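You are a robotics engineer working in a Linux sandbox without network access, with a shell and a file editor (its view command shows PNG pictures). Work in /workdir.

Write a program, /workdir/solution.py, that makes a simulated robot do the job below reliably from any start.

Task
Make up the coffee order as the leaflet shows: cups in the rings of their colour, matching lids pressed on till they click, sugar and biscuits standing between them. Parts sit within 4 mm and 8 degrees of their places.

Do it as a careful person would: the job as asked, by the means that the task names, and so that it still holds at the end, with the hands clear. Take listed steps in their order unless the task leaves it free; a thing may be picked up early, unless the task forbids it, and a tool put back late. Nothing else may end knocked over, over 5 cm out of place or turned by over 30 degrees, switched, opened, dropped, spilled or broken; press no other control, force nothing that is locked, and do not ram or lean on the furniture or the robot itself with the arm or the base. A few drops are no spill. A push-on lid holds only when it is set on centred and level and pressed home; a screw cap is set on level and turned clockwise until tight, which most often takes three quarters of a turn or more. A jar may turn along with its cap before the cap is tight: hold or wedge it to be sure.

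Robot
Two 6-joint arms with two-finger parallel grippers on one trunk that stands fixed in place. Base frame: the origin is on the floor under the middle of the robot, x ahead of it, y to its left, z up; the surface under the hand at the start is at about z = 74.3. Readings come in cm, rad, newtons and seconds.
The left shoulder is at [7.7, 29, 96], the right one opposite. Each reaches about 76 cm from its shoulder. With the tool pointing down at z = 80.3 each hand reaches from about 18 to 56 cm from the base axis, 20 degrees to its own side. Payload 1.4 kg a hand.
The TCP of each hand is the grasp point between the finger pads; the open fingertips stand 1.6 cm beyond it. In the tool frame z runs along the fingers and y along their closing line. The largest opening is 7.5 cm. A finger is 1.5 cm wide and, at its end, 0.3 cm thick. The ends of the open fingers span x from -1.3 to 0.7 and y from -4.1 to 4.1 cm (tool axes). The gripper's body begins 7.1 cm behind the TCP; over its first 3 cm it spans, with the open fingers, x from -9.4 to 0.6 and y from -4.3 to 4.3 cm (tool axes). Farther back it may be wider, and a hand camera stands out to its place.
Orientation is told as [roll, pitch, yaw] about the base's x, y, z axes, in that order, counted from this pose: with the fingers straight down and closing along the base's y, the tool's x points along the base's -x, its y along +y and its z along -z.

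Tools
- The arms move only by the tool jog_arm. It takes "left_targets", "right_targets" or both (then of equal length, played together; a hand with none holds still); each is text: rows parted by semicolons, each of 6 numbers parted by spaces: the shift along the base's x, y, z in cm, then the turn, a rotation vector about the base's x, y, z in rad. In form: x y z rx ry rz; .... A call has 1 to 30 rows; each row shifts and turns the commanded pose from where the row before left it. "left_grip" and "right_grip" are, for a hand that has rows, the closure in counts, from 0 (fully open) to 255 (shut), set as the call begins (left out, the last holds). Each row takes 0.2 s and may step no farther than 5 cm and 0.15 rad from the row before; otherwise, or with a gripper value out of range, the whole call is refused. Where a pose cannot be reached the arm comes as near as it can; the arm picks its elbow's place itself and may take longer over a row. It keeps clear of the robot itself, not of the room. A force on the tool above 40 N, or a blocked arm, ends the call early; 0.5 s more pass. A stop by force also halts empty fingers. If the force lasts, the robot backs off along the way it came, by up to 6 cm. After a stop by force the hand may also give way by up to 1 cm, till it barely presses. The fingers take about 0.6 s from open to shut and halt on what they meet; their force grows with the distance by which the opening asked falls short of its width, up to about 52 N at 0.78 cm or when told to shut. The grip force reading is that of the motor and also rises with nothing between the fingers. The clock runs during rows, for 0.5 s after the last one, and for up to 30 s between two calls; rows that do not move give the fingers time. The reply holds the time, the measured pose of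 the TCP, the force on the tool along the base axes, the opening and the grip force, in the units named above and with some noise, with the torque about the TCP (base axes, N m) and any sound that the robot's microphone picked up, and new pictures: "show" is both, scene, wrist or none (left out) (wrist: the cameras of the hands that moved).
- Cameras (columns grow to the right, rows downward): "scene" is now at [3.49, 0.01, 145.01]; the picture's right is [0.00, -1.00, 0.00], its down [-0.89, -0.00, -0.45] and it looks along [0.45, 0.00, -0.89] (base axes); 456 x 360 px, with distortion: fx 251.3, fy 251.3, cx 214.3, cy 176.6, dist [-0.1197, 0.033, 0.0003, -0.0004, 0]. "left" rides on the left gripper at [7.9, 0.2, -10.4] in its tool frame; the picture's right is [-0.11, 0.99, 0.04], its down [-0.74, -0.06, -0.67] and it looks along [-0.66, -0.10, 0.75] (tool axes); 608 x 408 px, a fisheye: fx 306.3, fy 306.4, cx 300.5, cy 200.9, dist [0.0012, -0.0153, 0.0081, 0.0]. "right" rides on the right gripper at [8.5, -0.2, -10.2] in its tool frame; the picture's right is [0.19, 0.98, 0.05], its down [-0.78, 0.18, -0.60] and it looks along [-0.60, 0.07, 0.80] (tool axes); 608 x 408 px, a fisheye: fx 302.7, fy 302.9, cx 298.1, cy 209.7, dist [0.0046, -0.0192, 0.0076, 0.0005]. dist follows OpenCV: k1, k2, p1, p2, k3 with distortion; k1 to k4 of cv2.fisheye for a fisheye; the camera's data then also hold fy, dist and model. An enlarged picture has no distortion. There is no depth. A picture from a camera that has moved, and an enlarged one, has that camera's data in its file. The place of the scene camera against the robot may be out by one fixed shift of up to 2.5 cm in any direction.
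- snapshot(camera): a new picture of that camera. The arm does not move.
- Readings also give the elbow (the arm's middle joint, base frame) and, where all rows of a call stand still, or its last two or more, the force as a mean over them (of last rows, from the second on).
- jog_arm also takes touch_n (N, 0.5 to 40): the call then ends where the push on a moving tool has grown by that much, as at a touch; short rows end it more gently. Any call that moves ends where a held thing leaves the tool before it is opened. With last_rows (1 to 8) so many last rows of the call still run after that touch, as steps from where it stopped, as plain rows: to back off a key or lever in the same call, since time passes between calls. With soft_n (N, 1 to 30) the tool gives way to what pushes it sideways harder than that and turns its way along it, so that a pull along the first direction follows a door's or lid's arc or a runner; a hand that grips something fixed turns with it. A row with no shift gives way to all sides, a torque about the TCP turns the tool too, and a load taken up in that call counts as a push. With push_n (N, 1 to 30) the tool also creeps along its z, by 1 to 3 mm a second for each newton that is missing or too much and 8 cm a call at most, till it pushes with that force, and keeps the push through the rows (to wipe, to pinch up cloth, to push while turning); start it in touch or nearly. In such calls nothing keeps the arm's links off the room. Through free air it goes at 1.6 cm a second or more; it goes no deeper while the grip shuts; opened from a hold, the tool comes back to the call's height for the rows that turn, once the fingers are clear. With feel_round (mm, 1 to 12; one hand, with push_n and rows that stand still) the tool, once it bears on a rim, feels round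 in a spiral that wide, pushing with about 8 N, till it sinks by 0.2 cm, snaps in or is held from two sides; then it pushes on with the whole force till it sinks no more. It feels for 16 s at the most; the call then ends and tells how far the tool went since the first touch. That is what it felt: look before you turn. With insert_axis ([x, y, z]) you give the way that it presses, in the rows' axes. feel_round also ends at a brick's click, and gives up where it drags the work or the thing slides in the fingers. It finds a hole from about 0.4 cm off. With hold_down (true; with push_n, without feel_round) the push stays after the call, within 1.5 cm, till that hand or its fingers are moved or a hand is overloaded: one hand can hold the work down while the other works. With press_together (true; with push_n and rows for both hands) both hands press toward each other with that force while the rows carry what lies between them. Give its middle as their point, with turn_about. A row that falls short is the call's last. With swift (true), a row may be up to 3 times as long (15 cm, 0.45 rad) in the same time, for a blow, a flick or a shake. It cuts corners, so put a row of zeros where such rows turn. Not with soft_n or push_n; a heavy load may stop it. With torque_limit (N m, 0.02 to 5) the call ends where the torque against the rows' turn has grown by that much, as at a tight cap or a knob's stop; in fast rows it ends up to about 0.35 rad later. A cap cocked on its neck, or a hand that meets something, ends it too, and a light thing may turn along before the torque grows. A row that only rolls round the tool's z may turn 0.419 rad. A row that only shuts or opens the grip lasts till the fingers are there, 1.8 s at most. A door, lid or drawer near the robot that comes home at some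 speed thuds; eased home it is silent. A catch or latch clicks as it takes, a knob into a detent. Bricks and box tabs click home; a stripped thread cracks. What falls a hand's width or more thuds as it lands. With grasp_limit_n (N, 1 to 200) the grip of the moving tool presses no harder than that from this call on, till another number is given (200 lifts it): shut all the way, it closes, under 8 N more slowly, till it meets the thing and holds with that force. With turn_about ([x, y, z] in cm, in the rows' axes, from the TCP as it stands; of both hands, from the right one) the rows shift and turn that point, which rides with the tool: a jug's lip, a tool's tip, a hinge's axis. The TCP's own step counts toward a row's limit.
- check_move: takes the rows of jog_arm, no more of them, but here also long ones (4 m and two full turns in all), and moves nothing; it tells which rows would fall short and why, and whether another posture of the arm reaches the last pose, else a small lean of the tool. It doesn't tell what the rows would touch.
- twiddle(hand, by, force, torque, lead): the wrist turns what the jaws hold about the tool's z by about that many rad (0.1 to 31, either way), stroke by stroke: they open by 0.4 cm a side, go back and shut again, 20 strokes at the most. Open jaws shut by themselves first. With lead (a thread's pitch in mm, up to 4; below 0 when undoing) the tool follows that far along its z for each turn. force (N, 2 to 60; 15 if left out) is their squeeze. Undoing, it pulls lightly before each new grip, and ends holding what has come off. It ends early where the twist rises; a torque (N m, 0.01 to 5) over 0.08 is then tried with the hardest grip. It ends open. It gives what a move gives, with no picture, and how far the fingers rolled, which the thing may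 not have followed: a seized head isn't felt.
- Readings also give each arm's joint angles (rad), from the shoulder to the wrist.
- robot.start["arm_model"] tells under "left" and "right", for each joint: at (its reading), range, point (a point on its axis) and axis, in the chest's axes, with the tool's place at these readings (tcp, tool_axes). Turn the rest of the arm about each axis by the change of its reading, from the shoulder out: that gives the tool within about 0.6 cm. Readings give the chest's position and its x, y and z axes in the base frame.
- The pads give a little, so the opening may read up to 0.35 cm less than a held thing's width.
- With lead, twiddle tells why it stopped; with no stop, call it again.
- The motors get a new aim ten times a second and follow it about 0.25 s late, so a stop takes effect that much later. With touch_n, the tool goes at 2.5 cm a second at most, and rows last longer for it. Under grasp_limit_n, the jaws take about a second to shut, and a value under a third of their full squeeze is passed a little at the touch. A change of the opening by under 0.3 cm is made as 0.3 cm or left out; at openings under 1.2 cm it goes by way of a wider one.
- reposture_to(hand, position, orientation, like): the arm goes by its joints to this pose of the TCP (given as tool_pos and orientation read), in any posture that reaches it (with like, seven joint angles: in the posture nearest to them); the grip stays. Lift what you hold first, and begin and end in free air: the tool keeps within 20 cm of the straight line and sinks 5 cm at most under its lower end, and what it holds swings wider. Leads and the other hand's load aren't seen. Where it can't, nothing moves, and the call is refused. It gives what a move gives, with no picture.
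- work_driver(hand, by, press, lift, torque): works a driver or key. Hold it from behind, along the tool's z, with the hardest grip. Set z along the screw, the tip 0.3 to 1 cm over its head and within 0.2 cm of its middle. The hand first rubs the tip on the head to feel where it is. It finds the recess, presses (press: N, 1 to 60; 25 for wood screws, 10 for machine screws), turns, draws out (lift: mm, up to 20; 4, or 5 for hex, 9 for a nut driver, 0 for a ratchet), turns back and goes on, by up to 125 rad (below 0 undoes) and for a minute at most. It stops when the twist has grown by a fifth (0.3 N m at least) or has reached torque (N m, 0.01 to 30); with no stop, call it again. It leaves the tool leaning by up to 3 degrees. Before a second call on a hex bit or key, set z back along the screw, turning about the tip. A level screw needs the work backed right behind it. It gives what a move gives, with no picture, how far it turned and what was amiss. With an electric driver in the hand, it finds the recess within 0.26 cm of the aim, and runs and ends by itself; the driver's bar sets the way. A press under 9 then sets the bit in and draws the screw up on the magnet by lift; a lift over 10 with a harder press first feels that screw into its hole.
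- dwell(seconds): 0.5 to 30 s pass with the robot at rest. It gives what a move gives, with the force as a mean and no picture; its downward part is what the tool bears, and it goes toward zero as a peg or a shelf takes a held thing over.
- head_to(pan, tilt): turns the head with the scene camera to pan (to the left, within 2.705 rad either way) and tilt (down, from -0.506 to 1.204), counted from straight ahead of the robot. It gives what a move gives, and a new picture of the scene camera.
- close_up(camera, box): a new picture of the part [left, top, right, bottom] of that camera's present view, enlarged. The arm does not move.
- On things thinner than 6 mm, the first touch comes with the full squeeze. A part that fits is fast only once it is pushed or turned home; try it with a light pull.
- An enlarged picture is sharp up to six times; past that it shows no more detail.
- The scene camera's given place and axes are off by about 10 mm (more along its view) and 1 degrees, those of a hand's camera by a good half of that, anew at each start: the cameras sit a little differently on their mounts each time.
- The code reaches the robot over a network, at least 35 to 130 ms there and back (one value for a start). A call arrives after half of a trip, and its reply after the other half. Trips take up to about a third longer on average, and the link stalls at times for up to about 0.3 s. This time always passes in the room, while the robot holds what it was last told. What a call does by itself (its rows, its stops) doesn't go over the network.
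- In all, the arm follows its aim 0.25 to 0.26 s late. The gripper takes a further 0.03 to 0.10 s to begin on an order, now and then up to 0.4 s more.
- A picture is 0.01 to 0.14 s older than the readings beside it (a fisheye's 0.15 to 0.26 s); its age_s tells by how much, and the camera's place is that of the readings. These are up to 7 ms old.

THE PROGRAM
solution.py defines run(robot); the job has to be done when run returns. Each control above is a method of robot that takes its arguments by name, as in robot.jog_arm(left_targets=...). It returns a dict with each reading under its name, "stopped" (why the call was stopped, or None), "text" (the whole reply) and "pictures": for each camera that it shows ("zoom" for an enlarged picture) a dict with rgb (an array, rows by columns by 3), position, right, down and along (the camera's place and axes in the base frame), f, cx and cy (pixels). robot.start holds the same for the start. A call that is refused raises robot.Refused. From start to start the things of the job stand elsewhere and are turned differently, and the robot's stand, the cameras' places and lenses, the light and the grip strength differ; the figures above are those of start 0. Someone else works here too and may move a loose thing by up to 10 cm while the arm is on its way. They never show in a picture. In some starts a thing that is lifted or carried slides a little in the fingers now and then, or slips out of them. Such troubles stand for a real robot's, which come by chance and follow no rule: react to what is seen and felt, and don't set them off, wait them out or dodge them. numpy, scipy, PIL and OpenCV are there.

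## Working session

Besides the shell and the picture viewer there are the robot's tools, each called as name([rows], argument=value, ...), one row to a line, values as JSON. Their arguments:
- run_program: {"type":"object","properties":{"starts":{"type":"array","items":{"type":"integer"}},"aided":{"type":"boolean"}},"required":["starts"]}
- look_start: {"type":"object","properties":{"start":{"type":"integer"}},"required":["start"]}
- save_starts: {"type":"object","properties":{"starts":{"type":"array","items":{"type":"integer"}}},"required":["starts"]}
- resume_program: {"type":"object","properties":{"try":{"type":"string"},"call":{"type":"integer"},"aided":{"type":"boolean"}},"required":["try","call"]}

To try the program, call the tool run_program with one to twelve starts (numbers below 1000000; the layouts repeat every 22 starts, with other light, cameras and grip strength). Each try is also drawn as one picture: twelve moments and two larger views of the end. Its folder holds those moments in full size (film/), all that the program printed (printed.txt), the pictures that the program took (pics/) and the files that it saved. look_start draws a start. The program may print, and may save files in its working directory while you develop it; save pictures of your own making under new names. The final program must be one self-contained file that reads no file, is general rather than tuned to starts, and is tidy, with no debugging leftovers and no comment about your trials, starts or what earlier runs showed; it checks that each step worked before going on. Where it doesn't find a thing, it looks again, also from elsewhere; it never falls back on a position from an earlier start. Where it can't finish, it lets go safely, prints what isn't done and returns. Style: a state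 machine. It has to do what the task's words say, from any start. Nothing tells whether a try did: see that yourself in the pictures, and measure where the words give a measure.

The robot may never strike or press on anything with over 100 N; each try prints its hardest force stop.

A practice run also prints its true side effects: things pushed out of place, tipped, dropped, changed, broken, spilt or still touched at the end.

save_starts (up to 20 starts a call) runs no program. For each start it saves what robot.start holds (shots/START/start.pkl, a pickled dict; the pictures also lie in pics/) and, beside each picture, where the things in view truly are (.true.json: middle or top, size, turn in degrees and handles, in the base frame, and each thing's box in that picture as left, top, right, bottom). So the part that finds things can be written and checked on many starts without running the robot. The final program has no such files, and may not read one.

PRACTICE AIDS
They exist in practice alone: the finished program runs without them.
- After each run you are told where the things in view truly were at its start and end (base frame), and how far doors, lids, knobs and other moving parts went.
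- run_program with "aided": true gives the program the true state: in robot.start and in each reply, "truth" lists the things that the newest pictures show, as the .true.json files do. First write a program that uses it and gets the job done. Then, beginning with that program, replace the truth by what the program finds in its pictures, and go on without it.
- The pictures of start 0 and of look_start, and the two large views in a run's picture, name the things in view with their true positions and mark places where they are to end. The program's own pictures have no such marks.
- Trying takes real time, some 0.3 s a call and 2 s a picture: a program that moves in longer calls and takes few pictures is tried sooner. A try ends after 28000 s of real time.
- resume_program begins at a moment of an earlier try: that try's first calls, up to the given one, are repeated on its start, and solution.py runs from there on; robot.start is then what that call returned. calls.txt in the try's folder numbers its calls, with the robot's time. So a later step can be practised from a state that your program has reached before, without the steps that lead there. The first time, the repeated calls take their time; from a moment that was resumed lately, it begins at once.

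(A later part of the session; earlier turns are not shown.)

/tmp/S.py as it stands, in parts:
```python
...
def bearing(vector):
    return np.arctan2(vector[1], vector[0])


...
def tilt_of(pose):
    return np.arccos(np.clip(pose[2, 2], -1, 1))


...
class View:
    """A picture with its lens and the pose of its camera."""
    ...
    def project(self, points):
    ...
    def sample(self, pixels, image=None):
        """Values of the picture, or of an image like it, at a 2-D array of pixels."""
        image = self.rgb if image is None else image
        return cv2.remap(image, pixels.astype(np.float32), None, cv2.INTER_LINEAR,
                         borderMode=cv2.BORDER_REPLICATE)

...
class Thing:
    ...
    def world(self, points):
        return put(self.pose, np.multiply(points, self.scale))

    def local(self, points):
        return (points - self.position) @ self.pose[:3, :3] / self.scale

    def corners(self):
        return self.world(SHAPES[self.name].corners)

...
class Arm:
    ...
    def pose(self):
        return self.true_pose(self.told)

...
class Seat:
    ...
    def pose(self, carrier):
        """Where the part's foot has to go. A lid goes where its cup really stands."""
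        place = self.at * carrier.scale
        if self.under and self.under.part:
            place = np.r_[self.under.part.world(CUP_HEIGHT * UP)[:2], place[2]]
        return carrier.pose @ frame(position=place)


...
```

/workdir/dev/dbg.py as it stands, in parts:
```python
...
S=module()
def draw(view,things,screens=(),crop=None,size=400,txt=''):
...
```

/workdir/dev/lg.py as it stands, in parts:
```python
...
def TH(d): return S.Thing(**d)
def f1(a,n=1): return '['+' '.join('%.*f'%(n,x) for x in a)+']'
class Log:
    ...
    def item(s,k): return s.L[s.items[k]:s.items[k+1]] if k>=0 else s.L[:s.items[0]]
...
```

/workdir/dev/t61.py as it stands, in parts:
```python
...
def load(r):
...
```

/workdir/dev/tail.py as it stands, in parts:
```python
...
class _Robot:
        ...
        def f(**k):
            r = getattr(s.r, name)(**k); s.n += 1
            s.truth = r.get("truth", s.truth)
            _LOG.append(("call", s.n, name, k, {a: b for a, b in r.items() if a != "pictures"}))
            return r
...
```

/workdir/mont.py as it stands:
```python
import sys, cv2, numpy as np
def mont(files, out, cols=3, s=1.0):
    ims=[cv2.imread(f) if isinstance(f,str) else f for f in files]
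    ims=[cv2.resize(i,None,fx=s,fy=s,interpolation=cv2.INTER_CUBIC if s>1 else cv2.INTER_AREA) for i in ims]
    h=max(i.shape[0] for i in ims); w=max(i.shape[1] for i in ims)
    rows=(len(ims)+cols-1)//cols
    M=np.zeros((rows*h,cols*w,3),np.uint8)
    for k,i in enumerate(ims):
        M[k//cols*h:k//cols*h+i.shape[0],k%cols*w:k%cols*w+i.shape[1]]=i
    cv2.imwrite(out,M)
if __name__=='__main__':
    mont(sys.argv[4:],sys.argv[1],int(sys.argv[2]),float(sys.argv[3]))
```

```bash
cd /workdir && cat parts/4_plan.py parts/5_scene.py; cat dev/lg.py dev/tail.py dev/ed.py mk.sh
```

```text
# ---------------------------------------------------------------- planning

@dataclass(frozen=True)
class Handling:
    """How a kind of part is taken and put in; lengths are at scale 1."""
    play: float     # how much wider than the part the fingers open
    squeeze: float  # N
    sway: float     # degrees by which the part may tilt in the grip
    slide: float    # how far it may slide in the grip and still be held
    aim: float      # how nearly it has to be over its seat before it is lowered
    depth: float    # how far it sinks into its seat


@dataclass(frozen=True)
class Hold:
    """Where the fingers can take a kind of part; lengths are at scale 1."""
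    height: float            # of the fingertips over the part's foot
    width: float             # of the part between them
    bite: tuple              # the point of the tool through which the part's axis passes
    leans: range             # of the tool from that axis, in degrees
    turn: tuple = (0, 0, 0)  # of all this about the part's middle


WELL_DEPTH = CARRIER_TOP - CARRIER_FLOOR
HANDLING = {
    "cup": Handling(2.0, 12, 0.5, 2.4, 0.2, WELL_DEPTH),
    "lid": Handling(0.95, 12, 0.5, 1.2, 0.1, 0.45),
    "stick": Handling(1.5, 1, 4, 3.0, 0.08, WELL_DEPTH),
    "biscuit": Handling(1.5, 8, 2, 3.0, 0.1, WELL_DEPTH),
}
DEEP, SHALLOW = (-0.1, 0, 0.4), (0, 0, 1.35)
CROSSWISE, UPTURNED = (0, 0, np.pi / 2), (np.pi, 0, 0)
FROM_THE_END, FROM_ALL_ROUND = range(-30, 55, 6), range(-138, 139, 6)
# A part that stands is taken by the first hold; the others are for one that has fallen.
HOLDS = {
    "cup": [Hold(4.1, 6.03, DEEP, FROM_ALL_ROUND), Hold(4.1, 5.0, DEEP, FROM_THE_END, UPTURNED)],
    "lid": [Hold(LID_SHOULDER + 0.25, 2 * DOME_RADIUS, (0.25, 0, FINGERTIP), FROM_THE_END),
            Hold(0.55, 2 * LID_RADIUS, (0, 0, 1.0), range(-60, 91, 6), UPTURNED)],
    "stick": [Hold(5.0, 2 * STICK_RADIUS, bite, FROM_ALL_ROUND) for bite in (DEEP, SHALLOW)],
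    "biscuit": [Hold(4.1, 2 * BISCUIT_HALF[0], DEEP, FROM_ALL_ROUND, CROSSWISE),
                Hold(4.1, 2 * BISCUIT_HALF[0], SHALLOW, FROM_ALL_ROUND, CROSSWISE),
                Hold(1.5, 2 * BISCUIT_HALF[0], SHALLOW, FROM_ALL_ROUND, CROSSWISE),
                Hold(4.1, 2 * BISCUIT_HALF[1], SHALLOW, FROM_ALL_ROUND)],
}
LEANS = (20, 15, 25, 10, 30, 34, 38, 42, 46, 50, 54, 0, -6, -12, -18)
TRAVEL_HEIGHT = 9.4
HANDOVER = np.array([38.0, 0.0, 22.0])
HAND_POINTS = np.vstack([HAND_CAMERA + 1.2 * lattice((-1, 0, 1), (-1, 0, 1), (-1, 0, 1)),
                         lattice((1, 3, 5, 7), (-1, 1), (-11,)),
                         lattice((-9.4, -4.4, 0.6), (-6.5, -3, 0, 3, 6.5), (-6.5,))])
FINGER_ENDS = lattice(FINGER[0][1:3], (0,), (FINGERTIP,))


class Grip:
    """A hold on a part at one lean, with the tool's pose in the part's axes."""

    def __init__(self, part, hold, lean, merit):
        axes, middle = tool_axes(0, lean * DEG), part.scale * SHAPES[part.name].middle
        tips = np.r_[(axes @ hold.bite)[:2], (FINGER_ENDS @ axes[2]).min()]
        from_middle = hold.height * part.scale * UP - tips - middle
        self.tool = frame(turn(hold.turn), middle) @ frame(axes, from_middle)
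        self.merit = merit
        self.width = hold.width * part.scale
        self.opening = min(OPENING, self.width + HANDLING[part.kind].play)
        sides = np.array([1, -1])
        self.points = np.vstack([
            *(lattice(np.linspace(back, front, 4), sides * (self.opening / 2 + thickness), (z,))
              for z, back, front, thickness in FINGER), HAND_POINTS])

    def hand(self, tool):
        """Points of the open hand that need room; the fingertips need less of it below them."""
        return put(tool, self.points) + 0.4 * UP * (self.points[:, 2:] == FINGERTIP)


def grips_on(part):
    """The grips on the part as it is now, the best first."""
    if part.stands():
        choices, span = [(HOLDS[part.kind][0], lean) for lean in LEANS], 25
    else:
        choices, span = [(hold, lean) for hold in HOLDS[part.kind] for lean in hold.leans], 80
    grips = [Grip(part, hold, lean, 2 - abs(lean - LEANS[0]) / span) for hold, lean in choices]
    return sorted(grips, key=lambda grip: -grip.merit)


@dataclass(eq=False)
class Seat:
    """Where a part belongs, and the part once it is there; both in the carrier's axes."""
    name: str
    at: np.ndarray
    under: "Seat" = None
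    part: Thing = None

    @property
    def kind(self):
        return self.name.split()[-1]

    def is_ready(self):
        return not self.part and (not self.under or self.under.part)

    def pose(self, carrier):
        """Where the part's foot has to go. A lid goes where its cup really stands."""
        place = self.at * carrier.scale
        if self.under and self.under.part:
            place = np.r_[self.under.part.world(CUP_HEIGHT * UP)[:2], place[2]]
        return carrier.pose @ frame(position=place)


def seats_of_the_order():
    """All seats, in the order of the leaflet's steps."""
    sides, to_lid = (1, -1), (CUP_HEIGHT - HANDLING["lid"].depth) * UP
    cups = [Seat(f"{colour} cup", np.r_[np.multiply(RING_AT, (end, side)), CARRIER_FLOOR])
            for side in sides for end, colour in ((1, "white"), (-1, "black"))]
    lids = [Seat(cup.name.replace("cup", "lid"), cup.at + to_lid, cup) for cup in cups]
    return cups + lids + [Seat(name, np.array([0, side * y, CARRIER_FLOOR]))
                          for name, y in (("sugar stick", HOLE_AT), ("biscuit", SLOT_AT))
                          for side in sides]


@dataclass
class Plan:
    """An arm takes the part with the tool at grasp and leaves it at goal with the tool at release.

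    A plan works if its merit is above 0. With no seat, the goal is a spot on the table, or one
    in the air where the other hand takes the part over.
    """
    merit: float = -np.inf
    arm: Arm = None
    part: Thing = None
    grip: Grip = None
    grasp: np.ndarray = None
    goal: np.ndarray = None
    release: np.ndarray = None
    seat: Seat = None
    hands_over: bool = False

    def way_up(self):
        """From where the fingers come to the part."""
        return UP if self.part.stands() else -self.grasp[:3, 2]


def best_of(plans):
    return max(plans, key=lambda plan: plan.merit, default=Plan())


class Planner:
    """Chooses the arm, the grip and the stances of the hand among the things as they stand."""

    def __init__(self, arms, carrier, things):
        self.arms, self.carrier, self.things = arms, carrier, things
        self.table = carrier.position[2]

    def raised(self, tool, hang):
        """The tool's pose once what hangs so far below it is up at the height of travel."""
        height = self.table + TRAVEL_HEIGHT * self.carrier.scale + hang
        return shifted(tool, max(0.0, height - tool[2, 3]) * UP)

    def onward(self, part, stop, goals):
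        """The best move of the part once it has been taken to the stop."""
        there = replace(part, pose=stop)
        return self.with_swap(part, there).move(there, goals)

    def with_swap(self, old, new):
        return Planner(self.arms, self.carrier,
                       [new if thing is old else thing for thing in self.things])

    def stance(self, plan, pose, least):
        """The merit, if over the least, and the tool's pose of the best turn of the plan's grip
        about the part when that is at this pose."""
        arm, grip, foot = plan.arm, plan.grip, pose[:3, 3]
        across = bearing(foot - arm.shoulder) + 90 * DEG
        obstacles = [thing for thing in self.things if thing is not plan.part
                     and norm((thing.position - foot)[:2]) > 1 and thing.distance(foot) < 20]
        twists = ((0, np.pi) if plan.part.kind == "biscuit"
                  else bearing(pose[2]) + np.arange(0, 360, 12) * DEG)
        tools = [pose @ upright((0, 0, 0), twist) @ grip.tool for twist in twists]
        strains = [0.5 * abs(wrapped(bearing(tool[:, 1]) - across)) + 0.5 * abs(tool[2, 1])
                   for tool in tools]
        best = (-np.inf, None)
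        for i in np.argsort(strains):
            tool, hand, bar = tools[i], grip.hand(tools[i]), max(least, best[0])
            merit = min(2 - strains[i], arm.trust(tool), 3 * (hand[:, 2].min() - self.table - 0.3))
            for place in (self.raised(tool, norm(grip.tool[:3, 3])), tool):
                if merit > bar:
                    merit = min(merit, arm.slack(place) - 0.4)
            for thing in obstacles:
                if merit > bar and thing.top() > hand[:, 2].min() - 1.2:
                    merit = min(merit, 1.5 * (thing.distance(hand).min() - 0.3))
            if merit > bar:
                best = (merit, tool)
        return min(plan.merit, best[0]), best[1]

    def deliver(self, plan, goals, least=-1.0):
        """The plan completed by the best of the goals, if that has more than the least merit."""
        best = Plan()
        for goal in goals:
            if plan.merit > max(least, best.merit):
                merit, release = self.stance(plan, goal, max(least, best.merit))
                best = best_of([best, replace(plan, merit=merit, goal=goal, release=release)])
        return best

    def move(self, part, goals, arms=None):
        """The best way to take the part to one of the goals."""
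        best = Plan(-1.0)
        for grip, arm in itertools.product(grips_on(part), arms or self.arms):
            if grip.merit > best.merit:
                plan = Plan(grip.merit, arm, part, grip)
                plan.merit, plan.grasp = self.stance(plan, part.pose, best.merit)
                best = best_of([best, self.deliver(plan, goals, best.merit)])
        return best

    def rests(self, part, axes=np.eye(3)):
        """Poses of the part with these axes, turned every way, on free spots of the table."""
        nearest = min(thing.position[0] for thing in self.things if thing.kind != "stand")
        spots = lattice(np.arange(np.clip(nearest, 30, 44), 50, 5), np.arange(-30, 31, 5),
                        (self.table,))
        for thing in self.things:
            if thing is not part:
                spots = spots[thing.distance(spots + UP) > 5.5]
        sample = part.centred(np.zeros(3), axes)
        count = 8 if not sample.stands() else 4 if part.kind == "biscuit" else 1
        return [upright(spot - sample.bottom() * UP, 45 * DEG * i) @ sample.pose
                for spot in spots for i in range(count)]

    def way_out(self, plan):
        """The plan changed so that the part is stood on the table, or else left where it was."""
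        plan = replace(plan, seat=None, hands_over=False)
        return best_of([replace(plan, merit=0, goal=plan.part.pose, release=plan.grasp),
                        self.deliver(replace(plan, merit=2), self.rests(plan.part))])

    def relay(self, part, stops, goals_from):
        """The best move to one of the stops from which the part can go on to a goal."""
        return self.move(part, [stop for stop in stops
                                if self.onward(part, stop, goals_from(stop)).merit > 0.5])

    def stand_up(self, part):
        """The first of the moves that stand a fallen part on the table."""
        plan, tilt = self.move(part, self.rests(part)), tilt_of(part.pose)
        if plan.merit > 0.2:
            return plan
        if part.kind == "lid" or tilt > 120 * DEG:
            poses = [frame(turn([arm.side * 90 * DEG, 0, 0]), HANDOVER + self.table * UP)
                     for arm in self.arms]
            offer = best_of(self.move(part, [pose], [arm]) for pose, arm in zip(poses, self.arms))
            return best_of([plan, replace(offer, hands_over=True)])
        hinge = unit(np.cross(UP, part.pose[:3, 2]))
        lying = turn((RESTING_TILTS[part.kind][1] * DEG - tilt) * hinge) @ part.pose[:3, :3]
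        return best_of([plan, self.relay(part, self.rests(part, lying), lambda stop: [
            upright((*stop[:2, 3], self.table), yaw * DEG) for yaw in (0, 90)])])

    def first_move(self, parts, seats):
        """The move of one of these like parts that also leaves a good move for the other."""
        if not parts[0].stands():
            return self.stand_up(parts[0])
        ranked, goals = [], [seat.pose(self.carrier) for seat in seats]
        for part, (seat, goal) in itertools.product(parts, zip(seats, goals)):
            plan = replace(self.move(part, [goal]), seat=seat)
            later = [self.with_swap(part, replace(part, pose=goal)).move(other, [place]).merit
                     for other, place in itertools.product(parts, goals)
                     if plan.merit > 0 and other is not part and place is not goal]
            merits = np.minimum([plan.merit, *later], 1.0)
            rank = merits.min() + 0.1 * (plan.merit + merits[1:].sum())
            ranked.append((plan.merit > 0, rank, plan))
        plan = max(ranked, key=lambda entry: entry[:2])[2]
        if plan.merit > (0 if parts[0].kind in SLIM else 0.3):
            return plan
        relays = [self.relay(part, self.rests(part), lambda _: goals) for part in parts]
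        return best_of([plan, *relays])


# ---------------------------------------------------------------- what is where

CARRIER_BOX = lattice((-15, 15), (-15, 15), (0, 8))
NEARBY = 0.3 * lattice(range(-2, 3), range(-2, 3), (0,))
YAWS = [turn(yaw * DEG * UP) for yaw in range(0, 180, 10)]
GOOD_MATCH, FAIR_MATCH = 0.7, 0.45


def named(items, name):
    return [item for item in items if item.name == name]


class Scene:
    """The carrier with its seats, and the loose things round it."""

    def __init__(self, carrier):
        self.carrier = carrier
        self.table = carrier.position[2]
        self.seats = seats_of_the_order()
        self.fixtures = [Thing("robot stand", np.eye(4))]
        self.loose = []
        self.strays = []     # loose parts that have fallen, and that a survey wouldn't find
        self.mistaken = []   # parts that weren't there when a hand came for them
        self.overviews = []
        self.outset = None   # the first overviews, and the loose things that were found in them

    def seated(self, carrier):
        return [seat.part.moved(carrier.pose) for seat in self.seats if seat.part]

    def things(self):
        return [self.carrier] + self.seated(self.carrier) + self.loose + self.fixtures

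    def missing(self, name):
        empty = sum(not seat.part for seat in named(self.seats, name))
        return (2 if name == "caddy" else empty) - len(named(self.loose, name))

    def forget(self, part):
        self.loose = [thing for thing in self.loose if thing is not part]
        self.strays = [thing for thing in self.strays if thing is not part]

    def find_leaflet(self, view):
        """Find the leaflet, so that no hand meets it and its drawings aren't taken for parts."""
        behind = upright(self.carrier.position + (22, 0, 0))
        found = best_match(seek(view, Thing("leaflet", behind, scale), 20, doubts(2, 0, 0, 4),
                                angles=np.arange(-18, 19, 3) * DEG)
< truncated lines 315-322 >
...creens, *self.seated(self.carrier)])
        if near.match > GOOD_MATCH:
            return near
        view = camera.look(self.carrier.position + 1.7 * CARRIER_BOX)
        far = seek(view, self.carrier, 12, doubt, [*screens, *self.seated(self.carrier)],
                   angles=np.arange(-48, 49, 4) * DEG)
        far = fit(view, far, doubt, [*screens, *self.seated(far)], window=0.9)
        return far if far.match > near.match + 0.1 else near

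    def move_carrier(self, found):
        if found.match > FAIR_MATCH:
            pose = upright((*found.position[:2], self.table), yaw_of(found.pose))
            self.carrier = replace(self.carrier, pose=pose)

    def look_over(self, head):
        """Find the carrier, and take enlarged pictures of the two halves of the table."""
        self.move_carrier(self.see_carrier(head, doubts(1, 0, 0, 5)))
        heights = (self.table, self.table + 5)
        self.overviews = [head.look(lattice((18, 72), (-4 * side, 51 * side), heights))
                          for side in (1, -1)]

    def place_at(self, view, pixel):
        """Where the line of sight through the pixel first comes near the table or a thing."""
        line = view.pose[:3, 3] + np.outer(np.arange(40, 130, 0.5), view.ray(pixel))
        room = [line[:, 2] - self.table - 1] + [thing.distance(line) for thing in self.things()]
        return line[np.argmax(np.min(room, axis=0) < 0.7)]

    def changes(self, before, known):
        """Where the overviews differ from those before, apart from the known things: the area
        and the place of each patch, with the picture of the difference."""
        for old, new in zip(before, self.overviews):
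            change = new.minus(old)
            mask = (norm(change.rgb, axis=2) > 30).astype(np.uint8)
            for thing in known:
                pixels = new.project(thing.corners()).astype(np.int32)
                cv2.fillConvexPoly(mask, cv2.convexHull(pixels), 0)
            mask = cv2.morphologyEx(mask, cv2.MORPH_OPEN, np.ones((3, 3)))
            mask = cv2.morphologyEx(mask, cv2.MORPH_CLOSE, np.ones((9, 9)))
            for left, top, width, height, area in cv2.connectedComponentsWithStats(mask)[2][1:]:
                place = self.place_at(new, (left + width / 2, top + height / 2))
                yield area / new.pixels_per_cm(place) ** 2, place, change

    def add_stray(self, found):
        """Take the fit for a fallen part if it is clear and of no known thing; tells if so."""
        apart = min(norm(thing.middle() - found.middle()) for thing in self.things())
        if found.match < (0.75 if found.kind == "stick" else 0.6) or apart < 1.2:
            return False
        self.strays.append(found)
        self.loose.append(found)
        return True

    def shows_seated(self, views, seat):
        """Whether one of the views shows the seat's part in its place."""
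        part = seat.part.moved(self.carrier.pose)
        screens = [self.carrier] + [other.part.moved(self.carrier.pose) for other in self.seats
                                    if other.part and other is not seat]
        return any(fit(view, part, doubts(0.15, 0.1, 1), screens).match > 0.3 for view in views)

    def free_spots(self, farthest):
        spots = lattice(np.arange(18, farthest, 0.5), np.arange(-56, 56, 0.5), (self.table,))
        for thing in self.things():
            reach = norm(thing.corners() - thing.position, axis=1).max() + 2
            near = norm(spots - thing.position, axis=1) < reach
            near[near] = thing.distance(spots[near] + 0.3 * UP) < 1.5
            spots = spots[~near]
        return spots

    def gather(self, views, name, spots, turns, least):
        """Add the clearest things of this name at the spots, as many as are missing."""
        sample, screens, found = Thing(name, np.eye(4), self.carrier.scale), self.things(), []
        for view in views if self.missing(name) else ():
            for score, thing in scan(view, sample, spots, turns, screens, self.missing(name) + 3):
                score *= 0.5 ** sum(other.name == name and norm(other.position - thing.position) < 2
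                                    for other in self.mistaken)
                if score > least and (thing.kind not in ("cup", "lid")
                                      or looks_right(view, thing, screens)):
                    found.append((score, thing))
        for _, thing in sorted(found, key=lambda entry: -entry[0]):
            apart = 3 if thing.kind in SLIM else 5
            if self.missing(name) and all(norm(other.position - thing.position) > apart
                                          for other in self.loose if other.kind == thing.kind):
                self.loose.append(thing)

    def take_stock(self, views, farthest):
        """Find the caddies, the cups and lids on the table, and what stands in the caddies."""
        self.gather(views, "caddy", self.free_spots(72)[::3], YAWS, 0.25)
        for name, least in (("black cup", 0.35), ("black lid", 0.45), ("white cup", 0.35),
                            ("white lid", 0.45)):
            self.gather(views, name, self.free_spots(farthest), [np.eye(3)], least)
        caddies = named(self.loose, "caddy")
        pockets = np.vstack([(x, 0, CADDY_FLOOR) + NEARBY for x in (POCKET_AT, -POCKET_AT)])
        for name in ("biscuit", "sugar stick") if caddies else ():
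            self.gather(views, name, np.vstack([caddy.world(pockets) for caddy in caddies]),
                        [caddy.pose[:3, :3] for caddy in caddies], 0.25)
        for caddy, biscuit in itertools.product(caddies, named(self.loose, "biscuit")):
            if caddy.distance(biscuit.position) < 0:
                biscuit.pose = frame(caddy.pose[:3, :3], biscuit.position)


from dbg import *
import re
NM={'black piccolo cup':'black cup','white piccolo cup':'white cup','black piccolo lid':'black lid','white piccolo lid':'white lid','wrapped biscuit':'biscuit','sugar stick':'sugar stick','sugar caddy':'caddy','cup carrier':'carrier'}
def TH(d): return S.Thing(**d)
def f1(a,n=1): return '['+' '.join('%.*f'%(n,x) for x in a)+']'
class Log:
    def __init__(s,run):
        d=glob.glob('/workdir/runs/%03d_start%s'%tuple(int(x) for x in run.split(':')))[0]; s.dir=d
        s.L,s.V,s.start=pickle.load(open(d+'/log.pkl','rb'))
        s.items=[]
        for i,e in enumerate(s.L):
            if e[0]=='state' and e[2]=='approach': s.items.append(i)
        s.items.append(len(s.L))
    def view(s,e):
        p=s.V[e[1]][1]
        if isinstance(p['rgb'],bytes): p=dict(p,rgb=cv2.imdecode(np.frombuffer(p['rgb'],np.uint8),1))
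        v=S.View(p); v.pose=e[2]; return v
    def arm(s,e):
        class F: pass
        R=F(); R.start=s.start; a=S.Arm(S.Link(R),e[3]['arm']); a.errors,a.mount,a.told_mount,_=e[5][a.name=='right']; return a
    def item(s,k): return s.L[s.items[k]:s.items[k+1]] if k>=0 else s.L[:s.items[0]]
    def pic(s,e,crop=1.3,size=330):
        v=s.view(e); res=[TH(t) for c,t in e[5]] if isinstance(e[5],list) else [TH(e[5])]
        return draw(v,res,[TH(t) for t in e[4]],crop=crop if len(res)==1 and res[0].name!='carrier' else None,size=size,txt='v%d %s %.2f'%(e[1],res[0].name,res[0].match) if res else '')
    def pics(s,ids,cols=4,**k): mont([s.pic(e,**k) for e in s.L if e[0] in('fit','seek','find_carrier') and e[1] in ids],'/workdir/v/a.png',cols)
    def head(s,k):
        e=s.item(k)[0]; p=e[3]; g,r=p['grasp'],p['release']
        hd=lambda t:np.degrees(S.bearing(t[:3,1])-np.pi/2)
        return '#%d call %d %s %s merit %.1f lean %.0f at %s hd %.0f -> %s hd %.0f'%(k,e[1],p['part']['name'],p['arm'],p['merit'],np.degrees(np.arccos(-g[2,2])),f1(g[:2,3]),hd(g),f1(r[:2,3]),hd(r))
    def show(s,k,states=None,calls=True):
        I=s.item(k); a=s.arm(I[0]); h=a.name; print(s.head(k)); on=True; nm=I[0][3]['part']['name']; z0=I[0][4]['pose'][2,3]
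        for e in I:
            if e[0]=='state':
                on=states is None and e[2] not in('survey','choose') or states is not None and e[2] in states
                if on: print('--',e[2])
            elif e[0]=='call' and h+'_tool_pos' in e[4]:
                r=e[4]; a.link.readings=r; a.told=a.read_pose(); k_=e[3]
                if not(on and calls): continue
                rows=np.array([[float(x) for x in q.split()] for q in k_.get(h+'_targets','0 0 0 0 0 0').split(';')]); P=a.pose()[:3,3]
                T=[t for t in r.get('truth',[]) if NM.get(t['name'])==nm]; t=min(T,key=lambda t:S.norm(P[:2]-t['centre'][:2])) if T else None
                ex={x:y for x,y in r.items() if not re.match('left_|right_|chest|head |t$|text|truth|.* joints allow|stops so|stopped in',x) and y is not None}
                print(e[1],f1(rows.sum(0)[:3],2),{x.replace(h+'_',''):y for x,y in k_.items() if 'targets' not in x} or '','->',f1(P-[0,0,z0],2),'F',f1(r[h+'_ft_force'],0),'w%.2f g%.0f'%(r[h+'_gripper_width'],r[h+'_grip_force']),'T'+f1(t['centre'])+str(t.get('tilt','')) if t else '',ex or '')
            elif e[0] in('fit','seek','find_carrier') and on:
                f=TH(e[5]); g=S.gap(f.pose,e[3]['pose'])
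                print('     v%d %s m%.2f n%d d%s r%s at %s'%(e[1],f.name,f.match,f.seen,f1(g[:3],2),f1(np.degrees(g[3:])),f1(f.position-[0,0,z0],2)))
    def truth(s,I,j,name,p):
        T=next((e[4]['truth'] for e in I[j::-1] if e[0]=='call' and any(NM.get(t['name'])==name for t in e[4].get('truth',[]))),[])
        T=[t for t in T if NM.get(t['name'])==name]
        return min(T,key=lambda t:S.norm(p-t['centre'])) if T else None
    def summary(s,all=True):
        for k in range(len(s.items)-1):
            I=s.item(k); st=''.join({'approach':'a','grasp':'g','carry':'c','measure':'m','check':'C','put_back':'P','aim':'A','thread':'T','insert':'I','release':'R','back_off':'B','trace':'t','hand_over':'H','DROP':'!','search':'s','comb':'o'}.get(e[2],'' if e[2] in('survey','choose','finish','review') else '('+e[2]+')') for e in I if e[0]=='state')
            ev=[(e[1],e[4].get('heard') or e[4].get('stopped')[15:60]) for e in I if e[0]=='call' and (e[4].get('stopped') or e[4].get('heard') not in(None,'snap'))]
            if '!' in st: ev=[x for x in ev if x[1]!='thud']
            loc=''
            for j,e in enumerate(I):
                if e[0]=='locate':
                    f=TH(e[5]); t=s.truth(I,j,f.name,f.middle())
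                    loc+=' <m%.2f t%.0f %s T%s%s>'%(f.match,np.degrees(S.tilt_of(f.pose)),f1(f.middle(),0),t and f1(t['centre'],0),t and t.get('tilt',''))
            if all or loc or ev or st not in('agcmAIRC','agcmATIRC','agcmAAIRC','agcmAATIRC'):
                p=I[0][3]; print('#%d c%d %s %s m%.1f t%.0f l%.0f>%.0f'%(k,I[0][1],p['part']['name'],p['arm'][0],p['merit'],np.degrees(S.tilt_of(p['part']['pose'])),np.degrees(np.arccos(-p['grasp'][2,2])),np.degrees(np.arccos(-p['release'][2,2]))),st,ev or '',loc)
    def locpics(s,k,size=300):
        ims=[]
        for e in s.item(k):
            if e[0]=='locate':
                ims+=[draw(s.view((0,n,p)),[TH(e[5])],[TH(t) for t in e[4]],size=size,txt='v%d'%n) for n,p in e[1][-3:]]
        return ims


# ================= DEBUG TAIL
import pickle, time, traceback, copy, os
_LOG = []
_T0 = time.time()
_OUT = []
def _note(*a):
    _OUT.append(" ".join(str(x) for x in a))
class _Robot:
    def __init__(s, r):
        s.r = r; s.start = r.start; s.Refused = r.Refused; s.n = 0; s.truth = r.start.get("truth")
    def __getattr__(s, name):
        def f(**k):
            r = getattr(s.r, name)(**k); s.n += 1
            s.truth = r.get("truth", s.truth)
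            _LOG.append(("call", s.n, name, k, {a: b for a, b in r.items() if a != "pictures"}))
            return r
        return f
def _plain(t):
    return dict(name=t.name, pose=t.pose.copy(), scale=t.scale, match=t.match, seen=t.seen)
_depth = [0]; _VIEWS = {}
def _wrap(name):
    g = globals(); f = g[name]
    import inspect; sig = inspect.signature(f)
    def w(*a, **k):
        _depth[0] += 1
        try: r = f(*a, **k)
        finally: _depth[0] -= 1
        if not _depth[0]:
            b = sig.bind(*a, **k).arguments; vs = list(np.ravel(a[0])); v = vs[0]
            res = [(c, _plain(t)) for c, t in r] if isinstance(r, list) else _plain(r)
            _LOG.append((name, v.n, v.pose.copy(), _plain(a[1]), [_plain(t) for t in b.get("screens", ())], res, b.get("doubt"), [(u.n, u.pose.copy()) for u in vs[1:]]))
        return r
    g[name] = w
for _n in ("fit", "seek", "scan", "find_carrier"): _wrap(_n)
_vi = View.__init__
def _view_init(s, p):
    _vi(s, p); s.n = len(_VIEWS); _VIEWS[s.n] = (_R[0].n, dict(p, rgb=cv2.imencode(".jpg", np.asarray(p["rgb"], np.uint8), [cv2.IMWRITE_JPEG_QUALITY, 97, cv2.IMWRITE_JPEG_SAMPLING_FACTOR, cv2.IMWRITE_JPEG_SAMPLING_FACTOR_444])[1].tobytes()))
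View.__init__ = _view_init
_R = [None]
def _state(name):
    f = getattr(Job, name)
    def w(s):
        p = s.plan
        _LOG.append(("state", _R[0].n, name, p and dict(merit=p.merit, arm=p.arm.name, part=_plain(p.part), grasp=p.grasp, release=p.release, seat=p.seat and p.seat.at),
                     s.scene and _plain(s.scene.carrier), [(a.errors.copy(), a.mount.copy(), a.told_mount.copy(), a.fingertips_match) for a in s.arms], [_plain(t) for t in s.scene.loose] if s.scene else []))
        if _STOP(s, name): return State.DONE
        return f(s)
    setattr(Job, name, w)
for _s in State:
    if _s is not State.DONE: _state(_s.name.lower())
def _STOP(s, name): return False
def run(robot):
    _R[0] = _Robot(robot)
    try: Job(_R[0]).run()
    except Exception: traceback.print_exc(limit=-2, file=__import__("sys").stdout)
    finally:
        pickle.dump((_LOG, _VIEWS, robot.start), open("log.pkl", "wb"))
        print("calls", _R[0].n, "views", len(_VIEWS), "real %.0f cpu %.0f" % (time.time() - _T0, time.process_time()))
_ps = print_lag
def print_lag(a, b):
    r = _ps(a, b); _LOG.append(("print", b, r)); return r
_loc = locate
def locate(views, part, place, things):
    _depth[0] += 1
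    try: r = _loc(views, part, place, things)
    finally: _depth[0] -= 1
    _LOG.append(("locate", [(v.n, v.pose.copy()) for v in views], _plain(part), place, [_plain(t) for t in things], _plain(r)))
    return r
def sub(f,a,b,n=1):
    f='/workdir/parts/'+[x for x in __import__('os').listdir('/workdir/parts') if x.startswith(str(f))][0]
    s=open(f).read(); assert s.count(a)>=1,('missing',a); assert n==0 or s.count(a)==n,('count',s.count(a),a); open(f,'w').write(s.replace(a,b))
def span(f,a,b,new):
    f='/workdir/parts/'+[x for x in __import__('os').listdir('/workdir/parts') if x.startswith(str(f))][0]
    s=open(f).read(); i=s.index(a); j=s.index(b,i+1) if b else len(s); open(f,'w').write(s[:i]+new+s[j:])
#!/bin/sh
# mk.sh [final|extra.py]
cd /workdir
if [ "$1" = final ]; then cat parts/*.py > solution.py; else cat parts/*.py dev/tail.py $1 > solution.py; fi
python3 -c "import ast;ast.parse(open('solution.py').read())" && wc -l solution.py
python3 dev/lint.py
```

```bash
cd /workdir/dev && export OMP_NUM_THREADS=1 && cat dbg.py | head -40; cat > t70.py <<'E'
from lg import *
D=[]
for d in sorted(glob.glob('/workdir/runs/0*/log.pkl')):
    r,s=re.match(r'.*/(\d+)_start(\d+)/',d).groups()
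    if int(r)<17: continue
    g=Log('%s:%s'%(r,s))
    for k in range(len(g.items)-1):
        I=g.item(k)
        js=[j for j,e in enumerate(I) if e[0]=='state' and e[2]=='check']
        for j in js:
            E=[]
            for e in I[j+1:]:
                if e[0]=='state': nxt=e[2]; break
                if e[0]=='fit': E.append(e)
            nm=I[j][3]['part']['name']
            if 'lid' in nm: continue
            ids={e[1] for e in E}|{n for e in E for n,_ in e[7]}
            # truth after: first call with truth containing both
            T=None
            for e in I[j:]:
                if e[0]=='call' and any(t['name']=='cup carrier' for t in e[4].get('truth',[])): T=e[4]['truth']
            D.append(dict(run='%s:%s'%(r,s),k=k,name=nm,state=I[j],fits=E,views={n:g.V[n] for n in ids},nxt=nxt,truth=T))
pickle.dump(D,open('chk.pkl','wb')); print(len(D))
E
time python3 t70.py; ls -la chk.pkl
```

```text
import sys,glob,types,pickle,cv2,numpy as np
sys.path[:0]=['/workdir']
from mont import mont
np.set_printoptions(precision=2,suppress=True,linewidth=200)
def source(): return ''.join(open(f).read() for f in sorted(glob.glob('/workdir/parts/*.py')))
def module():
    m=types.ModuleType('S'); sys.modules['S']=m; open('/tmp/S.py','w').write(source()); exec(compile(source(),'/tmp/S.py','exec'),m.__dict__); return m
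S=module()
def draw(view,things,screens=(),crop=None,size=400,txt=''):
    I=np.clip(view.rgb,0,255).astype(np.uint8)[...,::-1]; A=[S.outline(view,t,screens)[1] for t in things]
    lo=np.zeros(2); w,h=view.size
    if crop and len(np.vstack(A)):
        B=np.vstack([view.project(t.corners()) for t in things]); w=h=(B.max(0)-B.min(0)).max()*crop; lo=(B.min(0)+B.max(0))/2-w/2
    k=size/w; I=cv2.warpAffine(I,np.array([[k,0,-k*lo[0]],[0,k,-k*lo[1]]]),(size,int(h*k)),flags=cv2.INTER_CUBIC)
    for px,col in zip(A,[(0,255,0),(255,0,255),(255,255,0),(0,0,255)]*9):
        for u in (px-lo)*k: cv2.circle(I,(int(u[0]*8),int(u[1]*8)),9,col,-1,cv2.LINE_AA,3)
    cv2.putText(I,txt,(3,14),0,.45,(0,255,255),1,cv2.LINE_AA)
    return I
def tool(r,h):
    a,b,c=r[h+'_orientation']; return S.frame(S.tool_axes(c,-b,a),r[h+'_tool_pos'])
def tune(name,make,x0,cases,doubt,steps,rounds=4,win=.2):
    """coordinate search of shape parameters; cases: [view,thing,screens]"""
    def cost(x,keep=False):
        make(x); c=0
        for k in cases:
            v,t,sc=k
            f=S.fit(v,t,doubt,sc,window=win)
            if keep: k.append(f) if False else None; res.append(f)
            P,px,n,ti=S.outline(v,f,sc); o,real=S.nearest_edges(v,px,n,ti,.15*v.pixels_per_cm(f.position)); o=o/v.pixels_per_cm(f.position)
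            c+=np.mean(np.log1p((np.where(real,o,.15)/.015)**2))
        return c/len(cases)
    x=np.array(x0,float); st=np.array(steps,float)*np.ones(len(x)); best=cost(x)
    for r in range(rounds):
        for i in range(len(x)):
            for sg in (1,-1):
                moved=False
                while True:
                    y=x.copy(); y[i]+=sg*st[i]; c=cost(y)
                    if c<best-1e-4: best,x,moved=c,y,True
                    else: break
417
-rw-r--r-- 1 agent agent 492079597 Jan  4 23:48 chk.pkl
real	0m11.158s
user	0m7.948s
sys	0m2.844s
```

```bash
cd /workdir/dev && export OMP_NUM_THREADS=1 && cat > t71.py <<'E'
from lg import *
D=pickle.load(open('chk.pkl','rb'))
import collections
R=collections.defaultdict(list)
for d in D:
    e=d['fits'][-1]; f=TH(e[5]); p=TH(e[3])
    o=(f.corners()-p.corners()).mean(0)
    R[d['name']].append((S.norm(o[:2]),o[2],S.norm(o),np.degrees(S.tilt_of(f.pose)),f.match,f.seen,d['run'],d['k'],d['nxt']))
for n,r in R.items():
    A=np.array([x[:6] for x in r],float)
    print(n,len(r))
    for i,l in enumerate(('xy','z','3d','tilt','match','seen')): print('  ',l,np.quantile(A[:,i],[0,.02,.1,.5,.9,.98,1]))
    for x in r:
        if x[2]>.3 or x[4]<.55 or x[8]!='survey': print('    ',f1(x[:6],2),x[6:])
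E
python3 t71.py
```

```text
black cup 107
   xy [0.01 0.01 0.04 0.1  0.19 0.22 0.33]
   z [-0.36 -0.2  -0.14  0.05  0.07  0.09  0.11]
   3d [0.02 0.04 0.06 0.12 0.22 0.31 0.47]
   tilt [0.01 0.02 0.05 0.12 0.26 0.43 0.54]
   match [0.5  0.56 0.68 0.93 0.98 1.   1.  ]
   seen [23.   26.24 32.   44.   46.   48.   48.  ]
     [0.27 -0.18 0.32 0.16 0.71 34.00] ('017:95', 6, 'survey')
     [0.07 -0.12 0.14 0.13 0.54 26.00] ('021:163', 2, 'survey')
     [0.10 -0.12 0.15 0.31 0.50 23.00] ('022:176', 1, 'survey')
     [0.33 -0.33 0.47 0.40 0.74 34.00] ('022:95', 2, 'trace')
     [0.18 -0.36 0.40 0.34 0.67 31.00] ('022:95', 3, 'trace')
white cup 118
   xy [0.01 0.02 0.04 0.09 0.17 0.2  0.48]
   z [-0.32 -0.24 -0.03  0.03  0.05  0.07  0.08]
   3d [0.02 0.04 0.05 0.11 0.2  0.26 0.55]
   tilt [0.02 0.03 0.06 0.16 0.32 0.53 0.76]
   match [0.59 0.66 0.85 0.96 1.   1.   1.  ]
   seen [27. 31. 41. 46. 47. 48. 49.]
     [0.48 -0.28 0.55 0.76 0.81 38.00] ('018:112', 2, 'survey')
     [0.01 -0.32 0.32 0.15 0.67 31.00] ('021:163', 0, 'survey')
sugar stick 96
   xy [0.01 0.01 0.03 0.07 0.13 0.17 0.25]
   z [-0.24 -0.21 -0.09  0.04  0.08  0.09  0.09]
   3d [0.04 0.04 0.05 0.1  0.15 0.26 0.29]
   tilt [0.08 0.15 0.27 0.87 2.42 3.43 5.93]
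   match [0.6  0.66 0.73 0.91 0.98 1.   1.  ]
   seen [ 68.   76.8  83.  106.  114.5 116.  117. ]
biscuit 96
   xy [0.01 0.02 0.04 0.09 0.13 0.15 0.2 ]
   z [-0.1  -0.09 -0.06 -0.03 -0.02  0.    0.11]
   3d [0.03 0.03 0.05 0.1  0.14 0.16 0.22]
   tilt [0.1  0.1  0.19 0.56 0.85 1.3  3.47]
   match [0.05 0.61 0.78 0.85 0.92 0.94 0.95]
   seen [  6.   83.8  97.5 111.  121.5 133.  135. ]
     [0.08 -0.05 0.09 0.74 0.05 6.00] ('017:90', 11, 'survey')
     [0.20 0.11 0.22 3.18 0.16 19.00] ('017:90', 12, 'survey')
```

```bash
cd /workdir/dev && export OMP_NUM_THREADS=1 && cat > t72.py <<'E'
from lg import *
D=[d for d in pickle.load(open('chk.pkl','rb')) if 'cup' in d['name']]
def view(d,n,pose):
    p=d['views'][n][1]
    if isinstance(p['rgb'],bytes): p=dict(p,rgb=cv2.imdecode(np.frombuffer(p['rgb'],np.uint8),1))
    v=S.View(p); v.pose=pose; return v
pickle.dump(D,open('chkcup.pkl','wb'))
ims=[]
for d in D:
    if (d['run'],d['k']) in [('017:95',6),('021:163',2),('022:176',1),('022:95',2),('022:95',3),('018:112',2),('021:163',0),('022:95',0)]:
        e=d['fits'][-1]; f=TH(e[5]); p=TH(e[3])
        ims.append(draw(view(d,e[1],e[2]),[f,p],[TH(t) for t in e[4]],crop=1.4,size=400,txt='%s#%d'%(d['run'],d['k'])))
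mont(ims,'/workdir/v/a.png',4)
E
python3 t72.py
```

```text
(no output)
```

View /workdir/v/a.png

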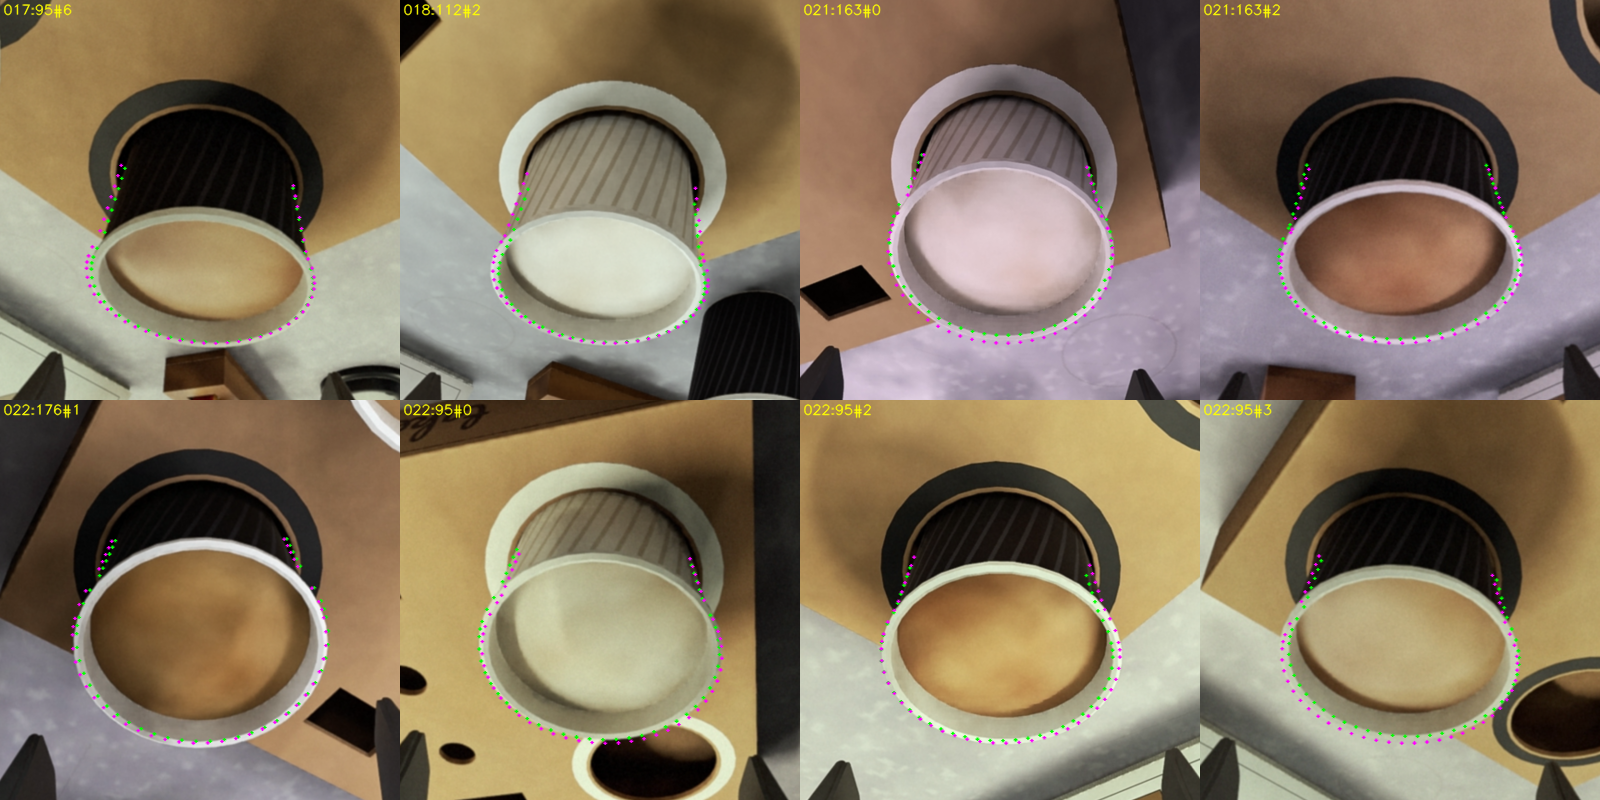

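```bash
cd /workdir/dev && export OMP_NUM_THREADS=1 && cat > t73.py <<'E'
from lg import *
D=pickle.load(open('chkcup.pkl','rb'))
print([t for t in D[-1]['truth'] if 'cup' in t['name']][:3])
def view(d,n,pose):
    p=d['views'][n][1]
    if isinstance(p['rgb'],bytes): p=dict(p,rgb=cv2.imdecode(np.frombuffer(p['rgb'],np.uint8),1))
    v=S.View(p); v.pose=pose; return v
# radial profile of the rim's top plane at well fitted cups
ims=[]
for d in D[::19]:
    e=d['fits'][-1]; f=TH(e[5]); v=view(d,e[1],e[2])
    if f.match<.9: continue
    a=S.bearing(f.local(v.pose[:3,3]))+np.radians(np.arange(0,360,1.)); r=np.arange(2.4,3.6,.01)
    P=np.stack([r[:,None]*np.cos(a),r[:,None]*np.sin(a),np.full((len(r),len(a)),S.CUP_HEIGHT)],-1)
    I=np.clip(v.sample(v.project(f.world(P))),0,255).astype(np.uint8)[...,::-1].copy()
    I=cv2.resize(I,(500,240))
    for rr in (2.8,2.9,3.0,3.12): I[int((rr-2.4)*200),::20]=(0,0,255)
    ims.append(I)
mont(ims,'/workdir/v/a.png',3)
E
python3 t73.py
```

```text
[{'name': 'cup carrier', 'centre': [33.3, 4.5, 75.1], 'size': [24.4, 18.0, 3.0], 'yaw': -178.0, 'tilt': 0, 'foot_top_z': [73.6, 76.7]}, {'name': 'black piccolo cup', 'centre': [40.8, 9.3, 77.2], 'size': [6.2, 6.2, 6.2], 'yaw': -98.0, 'tilt': 0, 'foot_top_z': [74.0, 80.3]}, {'name': 'black piccolo cup', 'centre': [41.1, 0.0, 77.2], 'size': [6.2, 6.2, 6.2], 'yaw': -95.0, 'tilt': 0, 'foot_top_z': [74.0, 80.3]}]
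```

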